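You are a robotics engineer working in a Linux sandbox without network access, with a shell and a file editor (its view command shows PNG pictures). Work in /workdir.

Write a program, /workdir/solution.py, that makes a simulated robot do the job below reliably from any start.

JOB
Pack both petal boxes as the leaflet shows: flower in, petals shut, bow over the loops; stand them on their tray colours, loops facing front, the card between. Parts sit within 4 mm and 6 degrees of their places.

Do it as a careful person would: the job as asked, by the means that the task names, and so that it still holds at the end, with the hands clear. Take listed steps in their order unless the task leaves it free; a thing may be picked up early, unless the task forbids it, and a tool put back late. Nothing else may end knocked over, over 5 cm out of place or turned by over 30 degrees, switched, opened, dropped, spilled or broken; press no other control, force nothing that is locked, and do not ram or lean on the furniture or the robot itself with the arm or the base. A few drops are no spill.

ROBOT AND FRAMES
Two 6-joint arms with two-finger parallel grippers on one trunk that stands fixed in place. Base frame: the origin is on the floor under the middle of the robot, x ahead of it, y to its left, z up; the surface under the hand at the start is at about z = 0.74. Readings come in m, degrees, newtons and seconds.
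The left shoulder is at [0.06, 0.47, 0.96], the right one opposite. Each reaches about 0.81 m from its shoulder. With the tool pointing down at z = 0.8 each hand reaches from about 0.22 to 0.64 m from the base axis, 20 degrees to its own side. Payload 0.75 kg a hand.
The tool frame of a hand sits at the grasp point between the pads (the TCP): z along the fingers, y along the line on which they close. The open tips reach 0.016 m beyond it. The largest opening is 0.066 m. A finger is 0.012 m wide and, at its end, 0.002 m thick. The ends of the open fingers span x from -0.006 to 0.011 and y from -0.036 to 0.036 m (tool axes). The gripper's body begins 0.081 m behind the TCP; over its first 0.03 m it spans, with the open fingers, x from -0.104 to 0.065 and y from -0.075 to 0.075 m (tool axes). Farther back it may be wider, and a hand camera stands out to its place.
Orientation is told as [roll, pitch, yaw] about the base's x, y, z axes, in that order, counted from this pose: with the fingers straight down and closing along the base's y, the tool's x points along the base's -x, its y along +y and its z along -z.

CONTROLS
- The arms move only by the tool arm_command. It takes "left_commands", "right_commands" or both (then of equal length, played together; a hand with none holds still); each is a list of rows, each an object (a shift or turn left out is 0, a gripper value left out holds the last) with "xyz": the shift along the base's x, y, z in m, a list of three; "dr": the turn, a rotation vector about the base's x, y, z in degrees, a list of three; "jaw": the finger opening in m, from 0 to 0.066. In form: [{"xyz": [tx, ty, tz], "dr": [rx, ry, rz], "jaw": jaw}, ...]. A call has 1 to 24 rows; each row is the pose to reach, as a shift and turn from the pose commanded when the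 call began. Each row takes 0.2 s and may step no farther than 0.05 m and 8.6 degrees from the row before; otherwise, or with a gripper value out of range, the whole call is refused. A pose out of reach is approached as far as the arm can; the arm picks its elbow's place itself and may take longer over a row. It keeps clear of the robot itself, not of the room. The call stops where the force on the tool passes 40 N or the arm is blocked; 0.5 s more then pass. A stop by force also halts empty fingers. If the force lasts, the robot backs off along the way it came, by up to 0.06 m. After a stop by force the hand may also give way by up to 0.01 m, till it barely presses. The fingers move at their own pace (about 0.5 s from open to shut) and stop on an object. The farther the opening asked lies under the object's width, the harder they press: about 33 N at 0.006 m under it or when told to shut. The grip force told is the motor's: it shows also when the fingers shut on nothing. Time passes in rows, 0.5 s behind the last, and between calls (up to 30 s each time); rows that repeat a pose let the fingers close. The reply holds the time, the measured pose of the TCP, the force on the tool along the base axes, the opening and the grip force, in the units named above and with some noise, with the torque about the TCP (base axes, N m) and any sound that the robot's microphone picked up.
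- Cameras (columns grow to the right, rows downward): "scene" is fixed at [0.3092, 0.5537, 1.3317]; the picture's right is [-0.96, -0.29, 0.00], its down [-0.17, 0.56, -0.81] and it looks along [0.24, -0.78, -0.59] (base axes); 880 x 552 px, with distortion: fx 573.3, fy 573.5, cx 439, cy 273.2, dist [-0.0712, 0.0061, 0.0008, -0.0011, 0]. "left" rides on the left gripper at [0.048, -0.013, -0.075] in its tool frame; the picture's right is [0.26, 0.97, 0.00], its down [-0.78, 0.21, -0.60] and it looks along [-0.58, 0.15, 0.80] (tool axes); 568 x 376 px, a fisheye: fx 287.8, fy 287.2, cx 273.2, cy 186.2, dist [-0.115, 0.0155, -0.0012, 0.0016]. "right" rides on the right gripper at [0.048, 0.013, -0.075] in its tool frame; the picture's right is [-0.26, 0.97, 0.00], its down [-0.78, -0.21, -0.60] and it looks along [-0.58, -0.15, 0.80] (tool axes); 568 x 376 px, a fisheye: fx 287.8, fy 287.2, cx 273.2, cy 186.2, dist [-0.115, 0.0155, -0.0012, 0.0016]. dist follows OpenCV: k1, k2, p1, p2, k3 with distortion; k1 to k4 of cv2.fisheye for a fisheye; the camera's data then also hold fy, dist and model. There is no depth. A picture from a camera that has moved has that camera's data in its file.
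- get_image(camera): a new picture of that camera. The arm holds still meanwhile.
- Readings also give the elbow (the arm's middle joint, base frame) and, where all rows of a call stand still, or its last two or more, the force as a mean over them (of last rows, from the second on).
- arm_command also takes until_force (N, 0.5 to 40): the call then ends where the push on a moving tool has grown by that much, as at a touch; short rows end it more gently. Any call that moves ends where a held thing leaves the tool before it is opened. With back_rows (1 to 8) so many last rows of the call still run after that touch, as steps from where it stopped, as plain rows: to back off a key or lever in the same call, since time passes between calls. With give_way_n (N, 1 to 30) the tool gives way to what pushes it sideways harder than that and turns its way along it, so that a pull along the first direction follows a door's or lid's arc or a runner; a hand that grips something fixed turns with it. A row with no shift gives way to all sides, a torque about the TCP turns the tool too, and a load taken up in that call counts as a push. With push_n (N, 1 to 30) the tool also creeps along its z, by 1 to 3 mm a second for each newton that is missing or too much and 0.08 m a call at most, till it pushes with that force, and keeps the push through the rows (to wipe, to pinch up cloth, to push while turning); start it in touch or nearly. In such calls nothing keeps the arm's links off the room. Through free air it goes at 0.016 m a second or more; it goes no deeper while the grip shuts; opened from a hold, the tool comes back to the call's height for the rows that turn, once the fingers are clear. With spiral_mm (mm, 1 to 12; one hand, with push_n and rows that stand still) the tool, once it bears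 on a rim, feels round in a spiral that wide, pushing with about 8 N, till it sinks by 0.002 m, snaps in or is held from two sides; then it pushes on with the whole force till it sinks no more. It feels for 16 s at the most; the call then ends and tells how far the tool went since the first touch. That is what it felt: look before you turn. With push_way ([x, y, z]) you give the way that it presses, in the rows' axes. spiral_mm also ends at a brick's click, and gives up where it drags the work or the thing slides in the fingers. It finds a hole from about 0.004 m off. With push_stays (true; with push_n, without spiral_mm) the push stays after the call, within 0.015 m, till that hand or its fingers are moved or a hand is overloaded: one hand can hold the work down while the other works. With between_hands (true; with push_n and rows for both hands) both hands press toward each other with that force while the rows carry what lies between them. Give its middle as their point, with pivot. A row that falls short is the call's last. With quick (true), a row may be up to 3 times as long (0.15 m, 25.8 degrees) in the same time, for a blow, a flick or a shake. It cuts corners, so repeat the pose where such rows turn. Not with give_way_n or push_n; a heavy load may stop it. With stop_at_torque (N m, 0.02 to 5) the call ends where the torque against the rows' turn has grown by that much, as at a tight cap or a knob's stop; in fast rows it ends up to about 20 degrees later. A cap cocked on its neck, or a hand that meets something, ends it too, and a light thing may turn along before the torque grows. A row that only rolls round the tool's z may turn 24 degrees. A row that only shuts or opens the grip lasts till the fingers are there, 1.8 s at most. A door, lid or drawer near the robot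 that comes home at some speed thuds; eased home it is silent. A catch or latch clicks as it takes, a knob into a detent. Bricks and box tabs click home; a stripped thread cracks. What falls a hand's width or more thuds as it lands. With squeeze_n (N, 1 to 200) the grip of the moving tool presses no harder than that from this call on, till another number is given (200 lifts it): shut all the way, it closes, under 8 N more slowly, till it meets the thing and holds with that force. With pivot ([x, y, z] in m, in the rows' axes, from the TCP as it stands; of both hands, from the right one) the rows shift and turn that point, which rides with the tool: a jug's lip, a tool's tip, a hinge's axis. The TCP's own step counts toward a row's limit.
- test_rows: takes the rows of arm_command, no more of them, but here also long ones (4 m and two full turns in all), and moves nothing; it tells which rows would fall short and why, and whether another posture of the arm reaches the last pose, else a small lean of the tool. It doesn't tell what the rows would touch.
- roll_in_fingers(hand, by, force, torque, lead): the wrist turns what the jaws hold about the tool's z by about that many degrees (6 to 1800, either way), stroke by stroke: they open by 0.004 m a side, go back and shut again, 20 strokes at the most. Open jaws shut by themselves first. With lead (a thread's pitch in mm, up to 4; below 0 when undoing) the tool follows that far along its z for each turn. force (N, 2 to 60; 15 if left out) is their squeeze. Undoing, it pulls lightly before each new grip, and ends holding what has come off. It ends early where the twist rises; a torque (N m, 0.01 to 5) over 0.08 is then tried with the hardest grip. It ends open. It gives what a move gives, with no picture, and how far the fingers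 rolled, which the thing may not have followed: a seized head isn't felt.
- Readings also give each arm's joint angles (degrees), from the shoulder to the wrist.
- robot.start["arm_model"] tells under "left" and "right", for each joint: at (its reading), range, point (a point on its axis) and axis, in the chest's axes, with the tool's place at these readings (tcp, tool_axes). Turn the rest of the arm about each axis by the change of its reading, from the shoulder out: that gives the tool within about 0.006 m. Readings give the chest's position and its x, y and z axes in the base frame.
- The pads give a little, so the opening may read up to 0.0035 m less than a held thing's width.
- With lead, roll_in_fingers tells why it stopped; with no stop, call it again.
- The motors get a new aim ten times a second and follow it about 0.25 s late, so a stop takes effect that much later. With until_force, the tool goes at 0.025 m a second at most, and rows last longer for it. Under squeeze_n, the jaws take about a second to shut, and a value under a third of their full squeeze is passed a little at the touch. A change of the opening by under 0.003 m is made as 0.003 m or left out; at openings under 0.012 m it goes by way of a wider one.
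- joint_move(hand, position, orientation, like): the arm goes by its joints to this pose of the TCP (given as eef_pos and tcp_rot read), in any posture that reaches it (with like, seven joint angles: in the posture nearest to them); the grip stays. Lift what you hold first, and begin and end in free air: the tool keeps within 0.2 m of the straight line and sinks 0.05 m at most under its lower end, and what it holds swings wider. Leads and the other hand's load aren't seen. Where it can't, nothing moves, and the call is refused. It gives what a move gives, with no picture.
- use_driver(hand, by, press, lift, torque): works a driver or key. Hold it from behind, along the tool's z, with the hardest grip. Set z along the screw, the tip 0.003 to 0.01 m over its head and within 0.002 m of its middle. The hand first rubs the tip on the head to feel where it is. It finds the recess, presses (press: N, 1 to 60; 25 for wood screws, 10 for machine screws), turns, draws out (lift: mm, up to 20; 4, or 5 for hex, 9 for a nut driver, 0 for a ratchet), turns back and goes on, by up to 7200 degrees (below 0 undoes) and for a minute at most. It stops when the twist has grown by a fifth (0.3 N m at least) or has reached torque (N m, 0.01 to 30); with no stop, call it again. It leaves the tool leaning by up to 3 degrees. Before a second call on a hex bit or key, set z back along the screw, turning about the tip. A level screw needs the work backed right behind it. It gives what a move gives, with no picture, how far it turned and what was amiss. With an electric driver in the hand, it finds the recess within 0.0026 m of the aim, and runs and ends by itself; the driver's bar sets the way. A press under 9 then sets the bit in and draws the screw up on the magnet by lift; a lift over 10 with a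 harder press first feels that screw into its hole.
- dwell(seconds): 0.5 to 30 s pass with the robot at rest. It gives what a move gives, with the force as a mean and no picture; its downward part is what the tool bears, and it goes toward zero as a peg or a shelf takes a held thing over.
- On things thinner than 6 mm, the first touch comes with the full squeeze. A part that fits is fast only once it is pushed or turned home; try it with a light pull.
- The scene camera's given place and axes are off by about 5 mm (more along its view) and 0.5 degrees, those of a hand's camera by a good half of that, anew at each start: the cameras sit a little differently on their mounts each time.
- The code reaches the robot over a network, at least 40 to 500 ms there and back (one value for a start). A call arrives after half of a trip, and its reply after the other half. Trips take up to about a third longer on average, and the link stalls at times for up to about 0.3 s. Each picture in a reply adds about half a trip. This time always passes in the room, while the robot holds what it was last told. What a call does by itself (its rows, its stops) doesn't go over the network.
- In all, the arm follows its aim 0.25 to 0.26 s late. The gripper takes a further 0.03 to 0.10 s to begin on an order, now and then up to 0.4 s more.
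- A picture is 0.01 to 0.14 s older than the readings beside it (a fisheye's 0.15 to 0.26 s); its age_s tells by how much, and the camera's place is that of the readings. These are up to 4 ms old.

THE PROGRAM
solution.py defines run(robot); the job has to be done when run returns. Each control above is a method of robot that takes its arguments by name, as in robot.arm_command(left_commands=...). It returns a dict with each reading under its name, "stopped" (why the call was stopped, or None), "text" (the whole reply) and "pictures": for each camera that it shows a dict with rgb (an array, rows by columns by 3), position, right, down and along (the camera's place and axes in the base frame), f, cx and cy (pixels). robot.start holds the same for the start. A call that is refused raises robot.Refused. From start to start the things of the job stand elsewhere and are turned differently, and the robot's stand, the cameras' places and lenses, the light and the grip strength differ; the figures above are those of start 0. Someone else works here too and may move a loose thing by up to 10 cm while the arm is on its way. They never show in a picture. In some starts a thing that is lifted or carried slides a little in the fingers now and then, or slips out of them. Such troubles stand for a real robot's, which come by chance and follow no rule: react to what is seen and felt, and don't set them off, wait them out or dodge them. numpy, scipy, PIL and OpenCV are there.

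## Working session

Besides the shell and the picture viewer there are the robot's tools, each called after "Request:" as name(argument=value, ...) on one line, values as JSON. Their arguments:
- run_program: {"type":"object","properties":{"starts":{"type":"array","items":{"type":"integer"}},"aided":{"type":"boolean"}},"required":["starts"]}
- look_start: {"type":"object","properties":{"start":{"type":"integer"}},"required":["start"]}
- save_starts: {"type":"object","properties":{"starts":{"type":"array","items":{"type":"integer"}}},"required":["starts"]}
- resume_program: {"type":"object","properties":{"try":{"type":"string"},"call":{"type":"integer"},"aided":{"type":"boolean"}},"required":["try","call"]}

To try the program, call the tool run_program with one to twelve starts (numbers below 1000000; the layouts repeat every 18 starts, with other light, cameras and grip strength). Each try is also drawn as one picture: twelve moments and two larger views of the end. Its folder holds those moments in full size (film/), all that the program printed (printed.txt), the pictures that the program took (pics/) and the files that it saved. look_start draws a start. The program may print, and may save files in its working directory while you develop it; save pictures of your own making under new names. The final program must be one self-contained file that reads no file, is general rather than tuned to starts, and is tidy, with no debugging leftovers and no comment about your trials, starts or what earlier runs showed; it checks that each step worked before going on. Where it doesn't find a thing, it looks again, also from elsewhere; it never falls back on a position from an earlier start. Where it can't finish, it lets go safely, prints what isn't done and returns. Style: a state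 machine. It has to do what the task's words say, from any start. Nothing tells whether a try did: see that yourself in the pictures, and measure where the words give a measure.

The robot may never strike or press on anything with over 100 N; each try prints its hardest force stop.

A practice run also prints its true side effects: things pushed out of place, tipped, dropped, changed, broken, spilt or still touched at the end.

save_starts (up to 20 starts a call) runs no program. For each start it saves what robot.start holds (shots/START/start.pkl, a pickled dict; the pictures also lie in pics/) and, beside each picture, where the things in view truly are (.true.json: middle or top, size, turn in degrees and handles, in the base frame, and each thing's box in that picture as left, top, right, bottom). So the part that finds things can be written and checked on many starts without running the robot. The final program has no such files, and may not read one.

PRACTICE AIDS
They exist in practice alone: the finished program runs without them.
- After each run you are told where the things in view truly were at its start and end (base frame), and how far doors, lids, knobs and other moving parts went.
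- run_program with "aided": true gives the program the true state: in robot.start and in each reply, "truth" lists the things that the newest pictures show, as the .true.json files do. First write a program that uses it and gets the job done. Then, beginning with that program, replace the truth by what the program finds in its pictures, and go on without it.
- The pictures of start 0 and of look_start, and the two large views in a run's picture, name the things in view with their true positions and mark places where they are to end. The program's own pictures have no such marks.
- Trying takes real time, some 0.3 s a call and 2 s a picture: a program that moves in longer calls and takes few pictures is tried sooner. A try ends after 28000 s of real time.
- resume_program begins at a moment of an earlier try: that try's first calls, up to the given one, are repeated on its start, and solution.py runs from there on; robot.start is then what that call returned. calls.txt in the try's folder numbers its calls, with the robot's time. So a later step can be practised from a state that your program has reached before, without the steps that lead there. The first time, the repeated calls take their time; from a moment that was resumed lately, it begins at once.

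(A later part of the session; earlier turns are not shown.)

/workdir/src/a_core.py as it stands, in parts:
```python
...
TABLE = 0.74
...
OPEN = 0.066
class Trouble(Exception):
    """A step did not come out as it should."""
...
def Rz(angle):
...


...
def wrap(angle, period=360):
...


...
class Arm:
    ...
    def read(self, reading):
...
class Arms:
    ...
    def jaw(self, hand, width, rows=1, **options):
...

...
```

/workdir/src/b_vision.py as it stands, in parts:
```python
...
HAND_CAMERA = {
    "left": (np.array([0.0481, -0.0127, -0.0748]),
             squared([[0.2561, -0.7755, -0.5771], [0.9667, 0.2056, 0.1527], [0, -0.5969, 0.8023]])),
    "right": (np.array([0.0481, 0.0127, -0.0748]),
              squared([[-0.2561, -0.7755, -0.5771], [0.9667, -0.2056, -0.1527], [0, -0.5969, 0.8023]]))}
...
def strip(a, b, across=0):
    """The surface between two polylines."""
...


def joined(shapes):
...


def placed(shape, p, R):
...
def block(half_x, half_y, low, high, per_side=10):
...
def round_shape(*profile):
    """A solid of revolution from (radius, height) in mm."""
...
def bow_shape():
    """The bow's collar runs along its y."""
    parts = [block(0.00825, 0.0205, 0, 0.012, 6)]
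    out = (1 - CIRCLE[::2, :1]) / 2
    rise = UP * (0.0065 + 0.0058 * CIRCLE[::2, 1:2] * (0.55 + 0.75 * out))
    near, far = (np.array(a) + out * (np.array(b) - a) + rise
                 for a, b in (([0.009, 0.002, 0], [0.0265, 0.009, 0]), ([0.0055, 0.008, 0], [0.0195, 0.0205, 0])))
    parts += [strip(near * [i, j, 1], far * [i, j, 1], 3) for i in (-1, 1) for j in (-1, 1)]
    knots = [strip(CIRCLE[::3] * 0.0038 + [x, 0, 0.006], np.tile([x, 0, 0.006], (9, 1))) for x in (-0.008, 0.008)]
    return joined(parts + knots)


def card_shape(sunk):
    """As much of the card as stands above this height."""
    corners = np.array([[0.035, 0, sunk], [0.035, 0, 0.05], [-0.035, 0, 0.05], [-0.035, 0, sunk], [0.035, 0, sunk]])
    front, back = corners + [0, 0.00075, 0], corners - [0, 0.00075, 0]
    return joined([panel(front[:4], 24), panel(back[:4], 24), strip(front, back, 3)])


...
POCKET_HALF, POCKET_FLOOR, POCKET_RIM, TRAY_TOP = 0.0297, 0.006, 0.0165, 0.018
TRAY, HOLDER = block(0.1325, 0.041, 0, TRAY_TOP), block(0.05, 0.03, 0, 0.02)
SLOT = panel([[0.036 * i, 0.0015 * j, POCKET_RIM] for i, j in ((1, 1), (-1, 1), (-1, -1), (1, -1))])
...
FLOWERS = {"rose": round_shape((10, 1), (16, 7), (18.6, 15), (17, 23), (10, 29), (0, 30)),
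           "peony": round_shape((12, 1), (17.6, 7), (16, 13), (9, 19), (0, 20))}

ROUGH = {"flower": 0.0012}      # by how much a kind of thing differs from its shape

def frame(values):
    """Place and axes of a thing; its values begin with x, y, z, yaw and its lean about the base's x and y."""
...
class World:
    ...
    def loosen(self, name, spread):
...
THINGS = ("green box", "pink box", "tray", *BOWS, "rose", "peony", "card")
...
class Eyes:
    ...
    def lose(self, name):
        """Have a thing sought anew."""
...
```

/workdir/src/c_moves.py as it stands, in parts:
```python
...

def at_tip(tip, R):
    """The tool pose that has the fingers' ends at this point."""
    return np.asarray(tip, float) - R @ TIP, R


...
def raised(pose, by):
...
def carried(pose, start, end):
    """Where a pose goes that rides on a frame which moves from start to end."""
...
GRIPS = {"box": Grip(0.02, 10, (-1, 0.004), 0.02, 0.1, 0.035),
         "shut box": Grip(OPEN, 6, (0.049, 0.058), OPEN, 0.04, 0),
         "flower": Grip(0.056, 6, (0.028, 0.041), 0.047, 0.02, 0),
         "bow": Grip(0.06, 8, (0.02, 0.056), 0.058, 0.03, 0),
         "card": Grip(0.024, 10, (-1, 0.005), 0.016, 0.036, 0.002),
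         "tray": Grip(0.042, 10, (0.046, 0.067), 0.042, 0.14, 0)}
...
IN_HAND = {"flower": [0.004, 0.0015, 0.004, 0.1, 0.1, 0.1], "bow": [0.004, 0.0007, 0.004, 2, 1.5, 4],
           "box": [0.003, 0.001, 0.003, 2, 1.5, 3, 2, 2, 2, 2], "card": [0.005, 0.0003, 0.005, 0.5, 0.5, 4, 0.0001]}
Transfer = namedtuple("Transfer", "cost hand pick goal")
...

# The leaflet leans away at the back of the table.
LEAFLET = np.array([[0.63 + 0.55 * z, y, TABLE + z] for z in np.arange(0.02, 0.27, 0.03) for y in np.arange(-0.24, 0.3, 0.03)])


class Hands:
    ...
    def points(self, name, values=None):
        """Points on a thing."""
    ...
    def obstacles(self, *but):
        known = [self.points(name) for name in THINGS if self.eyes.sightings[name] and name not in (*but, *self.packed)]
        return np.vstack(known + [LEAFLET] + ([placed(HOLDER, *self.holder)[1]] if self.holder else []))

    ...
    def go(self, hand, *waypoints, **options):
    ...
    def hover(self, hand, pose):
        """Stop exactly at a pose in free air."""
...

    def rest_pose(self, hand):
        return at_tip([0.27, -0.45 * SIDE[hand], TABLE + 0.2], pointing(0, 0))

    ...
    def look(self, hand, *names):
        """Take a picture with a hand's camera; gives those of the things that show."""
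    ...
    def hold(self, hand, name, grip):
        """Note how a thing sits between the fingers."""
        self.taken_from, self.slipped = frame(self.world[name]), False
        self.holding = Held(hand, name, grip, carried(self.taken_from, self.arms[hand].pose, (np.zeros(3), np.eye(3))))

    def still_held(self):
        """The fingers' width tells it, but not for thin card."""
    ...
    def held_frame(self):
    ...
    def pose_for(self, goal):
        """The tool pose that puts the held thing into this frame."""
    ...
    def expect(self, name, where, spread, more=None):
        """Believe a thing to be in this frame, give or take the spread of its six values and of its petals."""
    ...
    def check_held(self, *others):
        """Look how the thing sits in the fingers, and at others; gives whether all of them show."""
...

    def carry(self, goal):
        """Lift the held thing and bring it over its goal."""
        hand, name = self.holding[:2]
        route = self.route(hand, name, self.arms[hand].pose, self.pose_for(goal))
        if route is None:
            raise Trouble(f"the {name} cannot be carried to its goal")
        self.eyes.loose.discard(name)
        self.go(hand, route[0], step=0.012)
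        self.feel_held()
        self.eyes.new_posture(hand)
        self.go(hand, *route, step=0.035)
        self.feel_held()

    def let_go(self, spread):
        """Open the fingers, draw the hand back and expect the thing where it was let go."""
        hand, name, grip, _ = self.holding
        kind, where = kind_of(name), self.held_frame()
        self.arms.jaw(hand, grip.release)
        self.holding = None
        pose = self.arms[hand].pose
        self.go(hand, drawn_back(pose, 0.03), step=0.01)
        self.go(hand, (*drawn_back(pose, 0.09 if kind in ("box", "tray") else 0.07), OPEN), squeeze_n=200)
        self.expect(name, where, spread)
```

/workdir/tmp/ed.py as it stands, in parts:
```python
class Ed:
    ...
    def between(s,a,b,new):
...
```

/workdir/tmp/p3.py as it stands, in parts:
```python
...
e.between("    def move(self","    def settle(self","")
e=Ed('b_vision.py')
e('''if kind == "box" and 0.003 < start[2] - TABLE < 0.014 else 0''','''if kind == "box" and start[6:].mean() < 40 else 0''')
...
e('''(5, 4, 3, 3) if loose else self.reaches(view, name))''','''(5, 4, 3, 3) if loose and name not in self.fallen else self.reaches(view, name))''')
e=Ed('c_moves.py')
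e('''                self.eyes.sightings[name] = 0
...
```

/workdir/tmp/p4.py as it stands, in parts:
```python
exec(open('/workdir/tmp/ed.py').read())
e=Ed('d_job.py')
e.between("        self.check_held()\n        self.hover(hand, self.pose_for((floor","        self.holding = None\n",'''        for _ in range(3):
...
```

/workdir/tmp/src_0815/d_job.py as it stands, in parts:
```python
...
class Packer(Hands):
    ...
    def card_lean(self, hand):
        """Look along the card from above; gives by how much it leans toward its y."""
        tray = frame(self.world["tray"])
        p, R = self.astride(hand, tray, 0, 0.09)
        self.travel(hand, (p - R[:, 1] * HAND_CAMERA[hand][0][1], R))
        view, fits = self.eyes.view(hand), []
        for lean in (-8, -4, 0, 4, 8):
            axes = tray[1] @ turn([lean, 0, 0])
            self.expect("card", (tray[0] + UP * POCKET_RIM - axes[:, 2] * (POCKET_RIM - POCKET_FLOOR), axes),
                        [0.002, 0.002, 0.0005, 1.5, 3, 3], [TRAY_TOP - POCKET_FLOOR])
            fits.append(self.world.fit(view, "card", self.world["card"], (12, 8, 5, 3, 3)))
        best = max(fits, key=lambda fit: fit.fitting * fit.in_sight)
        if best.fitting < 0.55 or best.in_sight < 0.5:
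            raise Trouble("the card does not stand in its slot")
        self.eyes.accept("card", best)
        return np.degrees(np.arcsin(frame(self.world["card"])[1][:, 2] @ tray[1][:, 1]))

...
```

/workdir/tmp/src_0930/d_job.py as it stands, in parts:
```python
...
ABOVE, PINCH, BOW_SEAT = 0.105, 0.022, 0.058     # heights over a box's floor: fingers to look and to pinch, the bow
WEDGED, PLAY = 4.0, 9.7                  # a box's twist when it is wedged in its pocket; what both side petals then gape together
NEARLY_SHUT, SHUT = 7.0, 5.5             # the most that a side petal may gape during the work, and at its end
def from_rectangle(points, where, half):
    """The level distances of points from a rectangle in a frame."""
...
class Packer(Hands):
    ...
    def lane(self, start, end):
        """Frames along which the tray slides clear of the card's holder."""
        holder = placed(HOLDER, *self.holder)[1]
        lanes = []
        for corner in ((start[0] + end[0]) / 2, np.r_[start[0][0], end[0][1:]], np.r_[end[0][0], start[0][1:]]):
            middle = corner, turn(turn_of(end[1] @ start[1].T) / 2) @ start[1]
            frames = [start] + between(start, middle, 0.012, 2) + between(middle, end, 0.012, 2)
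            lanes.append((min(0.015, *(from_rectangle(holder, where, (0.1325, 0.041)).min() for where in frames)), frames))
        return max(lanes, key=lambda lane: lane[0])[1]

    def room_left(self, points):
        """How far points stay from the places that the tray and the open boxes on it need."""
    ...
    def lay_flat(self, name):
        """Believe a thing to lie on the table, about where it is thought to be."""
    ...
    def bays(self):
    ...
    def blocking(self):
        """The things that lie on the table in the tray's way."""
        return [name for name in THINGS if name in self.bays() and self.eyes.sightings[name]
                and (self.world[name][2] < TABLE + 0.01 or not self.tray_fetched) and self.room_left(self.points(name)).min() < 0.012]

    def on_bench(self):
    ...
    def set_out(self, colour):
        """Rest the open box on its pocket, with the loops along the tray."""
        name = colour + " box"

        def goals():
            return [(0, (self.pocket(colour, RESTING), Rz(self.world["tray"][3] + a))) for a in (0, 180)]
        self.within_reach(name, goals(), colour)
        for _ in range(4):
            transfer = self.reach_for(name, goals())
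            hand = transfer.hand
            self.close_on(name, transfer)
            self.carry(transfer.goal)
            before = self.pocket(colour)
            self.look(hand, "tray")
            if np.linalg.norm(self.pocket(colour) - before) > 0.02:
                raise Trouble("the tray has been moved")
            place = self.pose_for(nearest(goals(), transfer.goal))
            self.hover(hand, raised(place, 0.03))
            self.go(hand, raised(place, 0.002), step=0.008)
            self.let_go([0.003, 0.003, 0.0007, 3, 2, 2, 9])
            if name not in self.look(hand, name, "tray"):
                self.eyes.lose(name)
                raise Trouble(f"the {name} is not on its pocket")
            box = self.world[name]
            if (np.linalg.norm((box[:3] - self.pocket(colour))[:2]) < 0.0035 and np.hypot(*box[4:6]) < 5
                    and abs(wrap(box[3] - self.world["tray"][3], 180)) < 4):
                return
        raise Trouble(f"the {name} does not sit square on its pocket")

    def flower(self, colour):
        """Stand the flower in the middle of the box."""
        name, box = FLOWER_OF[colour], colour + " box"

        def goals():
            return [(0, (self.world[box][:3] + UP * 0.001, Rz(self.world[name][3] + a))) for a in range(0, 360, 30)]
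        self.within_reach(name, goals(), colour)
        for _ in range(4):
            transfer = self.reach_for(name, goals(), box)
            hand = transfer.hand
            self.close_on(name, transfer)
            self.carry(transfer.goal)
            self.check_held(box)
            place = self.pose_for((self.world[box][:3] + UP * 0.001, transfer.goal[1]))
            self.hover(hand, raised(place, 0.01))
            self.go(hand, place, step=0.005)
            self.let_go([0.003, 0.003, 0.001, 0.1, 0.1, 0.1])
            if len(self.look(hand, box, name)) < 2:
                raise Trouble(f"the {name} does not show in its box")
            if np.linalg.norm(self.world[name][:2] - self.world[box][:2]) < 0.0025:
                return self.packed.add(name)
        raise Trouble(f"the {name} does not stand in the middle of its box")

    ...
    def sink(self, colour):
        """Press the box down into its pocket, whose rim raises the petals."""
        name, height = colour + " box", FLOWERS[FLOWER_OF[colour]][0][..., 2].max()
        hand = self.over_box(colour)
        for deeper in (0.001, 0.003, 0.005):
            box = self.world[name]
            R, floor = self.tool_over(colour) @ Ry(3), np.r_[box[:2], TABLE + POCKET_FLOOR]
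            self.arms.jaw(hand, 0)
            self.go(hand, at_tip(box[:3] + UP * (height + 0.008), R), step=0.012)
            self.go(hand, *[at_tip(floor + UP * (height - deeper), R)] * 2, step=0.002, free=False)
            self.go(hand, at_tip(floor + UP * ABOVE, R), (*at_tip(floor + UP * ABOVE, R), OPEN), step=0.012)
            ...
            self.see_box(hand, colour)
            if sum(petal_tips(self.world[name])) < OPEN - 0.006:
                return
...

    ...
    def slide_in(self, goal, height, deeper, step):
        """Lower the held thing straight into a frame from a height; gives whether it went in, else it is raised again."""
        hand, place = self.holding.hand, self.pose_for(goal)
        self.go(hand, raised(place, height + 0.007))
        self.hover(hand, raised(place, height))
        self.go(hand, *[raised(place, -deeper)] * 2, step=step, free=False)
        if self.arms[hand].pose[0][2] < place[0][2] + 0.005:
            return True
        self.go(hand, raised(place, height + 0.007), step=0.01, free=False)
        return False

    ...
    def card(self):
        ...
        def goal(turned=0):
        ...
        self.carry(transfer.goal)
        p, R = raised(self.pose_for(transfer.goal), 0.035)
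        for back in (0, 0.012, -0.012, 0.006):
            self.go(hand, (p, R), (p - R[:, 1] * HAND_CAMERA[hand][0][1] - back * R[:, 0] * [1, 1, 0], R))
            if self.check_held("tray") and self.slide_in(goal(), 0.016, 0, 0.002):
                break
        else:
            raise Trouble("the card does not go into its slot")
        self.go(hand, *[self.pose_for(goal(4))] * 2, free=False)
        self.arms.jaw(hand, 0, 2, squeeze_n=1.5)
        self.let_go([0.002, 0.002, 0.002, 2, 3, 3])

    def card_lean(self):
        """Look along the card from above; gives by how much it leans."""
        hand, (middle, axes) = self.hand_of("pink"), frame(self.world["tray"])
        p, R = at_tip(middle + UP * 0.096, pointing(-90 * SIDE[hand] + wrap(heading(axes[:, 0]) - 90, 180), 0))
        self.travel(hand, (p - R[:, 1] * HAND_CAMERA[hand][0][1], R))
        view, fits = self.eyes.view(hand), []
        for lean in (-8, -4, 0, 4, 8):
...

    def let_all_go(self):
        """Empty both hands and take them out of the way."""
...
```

```bash
cd /workdir; cat > tmp/e1.py <<'E'
exec(open('/workdir/tmp/ed.py').read())
e=Ed('b_vision.py')
e('corners + [0, 0.00075, 0], corners - [0, 0.00075, 0]','corners + [0, 0.0005, 0], corners - [0, 0.0005, 0]')
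e('strip(front, back, 3)','strip(front, back)')
e('    return joined(parts + knots)','    return placed(joined(parts + knots), 0, 1.02 * np.eye(3))      # blur makes it look a little larger')
e('round_shape((12, 1), (17.6, 7), (16, 13), (9, 19), (0, 20))','round_shape((12.3, 1), (18, 7), (16.4, 13), (9.2, 19), (0, 21.5))')
e('"flower": 0.0012}','"flower": 0.0015}')
e=Ed('c_moves.py')
e('"card": [0.005, 0.0003, 0.005, 0.5, 0.5, 4, 0.0001]','"card": [0.005, 0.0003, 0.001, 0.5, 0.5, 4, 0.0001]')
e('''# The leaflet leans away at the back of the table.
LEAFLET = np.array([[0.63 + 0.55 * z, y, TABLE + z] for z in np.arange(0.02, 0.27, 0.03) for y in np.arange(-0.24, 0.3, 0.03)])
''','''# The leaflet leans away at the back of the table, and other work lies at its left end.
LEAFLET = np.array([[0.63 + 0.55 * z, y, TABLE + z] for z in np.arange(0.02, 0.27, 0.03) for y in np.arange(-0.24, 0.3, 0.03)])
OTHER_WORK = np.array([[x, y, TABLE + z] for x in np.arange(0.22, 0.5, 0.02) for y, z in ((0.47, 0.03), (0.5, 0.06), (0.54, 0.06))])
''')
e('known + [LEAFLET] +','known + [LEAFLET, OTHER_WORK] +')
e('''    def rest_pose(self, hand):''','''    def feel_down(self, hand, pose, depth):
        """Lower a hand from a pose in small steps, until something stops it or it has gone this deep."""
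        stalls, height = 0, self.arms[hand].pose[0][2]
        while stalls < 2 and height > pose[0][2] - depth:
            self.go(hand, (np.r_[pose[0][:2], height - 0.0025], pose[1]), free=False)
            before, height = height, self.arms[hand].pose[0][2]
            stalls = stalls + 1 if before - height < 0.001 else 0

    def rest_pose(self, hand):''')
e('''    def carry(self, goal):''','''    def touch_down(self, level):
        """Lower the held thing on to a level, which tells how deep it hangs in the fingers, and raise it again."""
        hand = self.holding.hand
        pose = self.arms[hand].pose
        start = raised(pose, level + 0.009 - self.held_frame()[0][2])
        self.go(hand, start)
        self.feel_down(hand, start, 0.016)
        p, R = self.held_frame()
        self.holding = self.holding._replace(inside=carried((np.r_[p[:2], level], R), self.arms[hand].pose, ORIGIN))
        self.go(hand, raised(self.arms[hand].pose, 0.006), pose, free=False)

    def carry(self, goal):''')
e.s=e.s.replace('(np.zeros(3), np.eye(3))','ORIGIN')
e('''def at_tip(tip, R):''','''ORIGIN = np.zeros(3), np.eye(3)


def at_tip(tip, R):''')
e=Ed('d_job.py')
e('''        return [name for name in THINGS if name in self.bays() and self.eyes.sightings[name]
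                and (self.world[name][2] < TABLE + 0.01 or not self.tray_fetched) and self.room_left(self.points(name)).min() < 0.012]
''','''        tray = frame(self.world["tray"])
        return [name for name in THINGS if name in self.bays() and self.eyes.sightings[name]
                and from_rectangle(self.world[name][None, :3], tray, TRAY_HALF)[0] > 0 and self.room_left(self.points(name)).min() < 0.012]
''')
e.s=e.s.replace('(0.1325, 0.041)','TRAY_HALF')
e('''                    and abs(wrap(box[3] - self.world["tray"][3], 180)) < 4):
                return
''','''                    and abs(wrap(box[3] - self.world["tray"][3], 180)) < 4):
                return self.eyes.loose.discard("tray")
''')
e('''            self.check_held(box)
            place''','''            self.world.loosen(box, ROCKING)
            self.check_held(box)
            place''')
e('''            if len(self.look(hand, box, name)) < 2:''','''            self.world.loosen(box, ROCKING)
            if len(self.look(hand, box, name)) < 2:''')
e('''self.world[box][:2]) < 0.0025:''','''self.world[box][:2]) < 0.002:''')
e('''WEDGED, PLAY =''','''ROCKING = [0.001, 0.001, 0.0005, 1, 0.5, 0.5, 4, 4, 4, 4]        # how much it may have shifted there since it was seen
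WEDGED, PLAY =''')
e('for deeper in (0.001, 0.003, 0.005):','for deeper in (0, 0.002, 0.004, 0.006):')
e('< OPEN - 0.006:','< OPEN - 0.004:')
e('''        """Lower the held thing straight into a frame from a height; gives whether it went in, else it is raised again."""
        hand, place = self.holding.hand, self.pose_for(goal)
''','''        """Lower the held thing straight into a frame from a height; gives whether it went in, else it is raised again."""
        hand, place = self.holding.hand, self.pose_for(goal)
        width = self.arms[hand].width
''')
e('''place[0][2] + 0.005:
            return True''','''place[0][2] + 0.005 and abs(self.arms[hand].width - width) < 0.002:
            return True''')
e.between('''        p, R = raised(self.pose_for(transfer.goal), 0.035)''','''        self.arms.jaw(hand, 0, 2, squeeze_n=1.5)
        self.let_go''','''        p, R = raised(self.pose_for(transfer.goal), 0.035)
        for back in (0, -0.012, 0.006, -0.006, 0.012, 0):
            self.go(hand, (p - R[:, 1] * HAND_CAMERA[hand][0][1] - back * R[:, 0] * [1, 1, 0], R))
            self.touch_down(TABLE + TRAY_TOP)
            if not self.check_held("tray"):
                continue
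            above = raised(self.pose_for(goal()), 0.016)
            self.go(hand, raised(above, 0.007))
            self.hover(hand, above)
            self.feel_down(hand, above, 0.017)
            if self.held_frame()[0][2] < TABLE + POCKET_FLOOR + 0.004:
                break
            self.go(hand, raised(above, 0.007), step=0.01, free=False)
        else:
            raise Trouble("the card does not go into its slot")
        self.go(hand, *[self.pose_for((self.held_frame()[0], goal(4)[1]))] * 2, free=False)
''')
e.between('''        hand, name, grip, _ = self.holding
        if self.still_held() and''','''    def let_all_go''','''        (hand, name, grip, _), held = self.holding, self.still_held()
        if held and name != "tray":
            self.carry(self.taken_from)
            self.go(hand, self.pose_for(self.taken_from), step=0.005, free=False)
        self.let_go([0.005, 0.005, 0.001, 4, 2, 2, 6])
        if grip is GRIPS["shut box"]:
            self.expect(name, (self.taken_from[0], Rz(self.world[name][3])), [0.003, 0.003, 0.001, 6, 1, 1, 6], [0, 15, 0, 15])
        elif not held:
            self.eyes.lose(name)
        elif self.taken_from[0][2] < TABLE + 0.003:
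            self.lay_flat(name)

''')
e=Ed('b_vision.py')
e('''TRAY, HOLDER = block(0.1325, 0.041, 0, TRAY_TOP)''','''TRAY_HALF = 0.1325, 0.041
TRAY, HOLDER = block(*TRAY_HALF, 0, TRAY_TOP)''')
E
python3 tmp/e1.py; python3 tmp/held.py box; ls tmp/*.py dev | tr '\n' ' '
```

```text
42:108 c106 green  False [-0.6  3.4 14.2] tilt 0.3/22 yaw 0.1 [0] 56
42:108 c127 green  False [ 1.9 13.7 23.3] tilt 0.3/29 yaw -0.2 [0] 55
42:108 c149 green  False [ 1.1  9.4 17.8] tilt 0.3/24 yaw 0.1 [0] 54
42:108 c170 green  False [ 1.7 11.  20.6] tilt 0.4/28 yaw 0.1 [0] 56
42:109 c76 green  False [ 0.7  2.9 14.5] tilt 0.4/21 yaw 0.3 [0] 47
42:109 c97 green  False [ 1.9  9.9 22.8] tilt 0.2/30 yaw 0.1 [0] 45
42:109 c119 green  False [ 2.   9.  20.7] tilt 0.1/30 yaw -0.1 [0] 47
42:109 c141 green  False [ 2.3  9.4 19.7] tilt 0.2/27 yaw 0.0 [0] 47
42:109 c162 green  False [ 2.4 10.2 21.7] tilt 0.2/29 yaw -0.8 [0] 47
42:110 c102 green  False [ 1.2  7.6 17.1] tilt 0.3/26 yaw 0.1 [0] 50
42:110 c124 green  False [ 1.3  7.2 17.3] tilt 0.3/24 yaw -0.2 [0] 50
42:110 c145 green  False [ 1.4 10.6 21.1] tilt 0.2/29 yaw -0.1 [0] 50
42:110 c166 green  False [ 1.4  7.4 16.6] tilt 0.3/25 yaw 0.7 [0] 51
42:110 c188 green  False [ 2.7  9.3 18.2] tilt 0.5/26 yaw -0.1 [0] 50
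43:109 c792 green  True [-3.7 -0.2  1. ] tilt 1.9/0 yaw -0.3 [72] 41
43:109 c808 pink b True [-2.7 -0.3  0.5] tilt 2.4/0 yaw -0.2 [57] 43
43:111 c366 green  True [-2.2 -0.3  1.1] tilt 2.6/0 yaw -0.5 [78] 45
43:111 c383 pink b True [-3.   1.4  1. ] tilt 2.1/0 yaw -1.0 [73] 48
49:114 c242 green  True [-5.5  0.1  2.2] tilt 2.6/0 yaw 1.4 [82] 45
49:114 c260 pink b True [-1.9  1.8  0.9] tilt 2.0/1 yaw -0.3 [75] 44
49:115 c213 green  True [-3.6  0.1  1.1] tilt 2.3/0 yaw 0.2 [80] 47
49:115 c233 pink b True [-1.7  0.4  1.5] tilt 2.3/0 yaw 0.1 [78] 42
49:116 c307 green  True [-3.7 -0.3  1.1] tilt 1.9/0 yaw -0.4 [67] 47
49:116 c321 pink b True [-4.2 -0.6  2. ] tilt 2.8/0 yaw -0.7 [76] 43
tmp/a1.py tmp/a2.py tmp/a3.py tmp/a4.py tmp/b1.py tmp/c1.py tmp/camtruth.py tmp/e1.py tmp/ed.py tmp/edit.py tmp/f1.py tmp/f2.py tmp/f3.py tmp/f4.py tmp/g1.py tmp/g2.py tmp/g3.py tmp/g4.py tmp/g5.py tmp/held.py tmp/k1.py tmp/lay.py tmp/p1.py tmp/p2.py tmp/p3.py tmp/p4.py tmp/plot.py tmp/pre.py tmp/r1.py tmp/t.py tmp/t1.py tmp/t2.py tmp/t3.py tmp/t4.py tmp/t5.py tmp/tr.py tmp/u1.py tmp/u2.py tmp/u3.py tmp/u4.py tmp/u5.py tmp/u6.py tmp/u7.py tmp/v.py tmp/v1.py tmp/v2.py tmp/v3.py tmp/z.py  dev: all.py e1.py e15.py e16.py e17.py e19.py e2.py e20.py e21.py e22.py e23.py e24.py e25.py e26.py e27.py e28.py e29.py e3.py e30.py e31.py e32.py e34.py e35.py e36.py e37.py e38.py e39.py e4.py e40.py e41.py e42.py e43.py e44.py e45.py e48.py e5.py e6.py e7.py e8.py e9.py fitbox.py geo.py kin.py lib.py sheet.py sum.sh vis.py x.py 
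```

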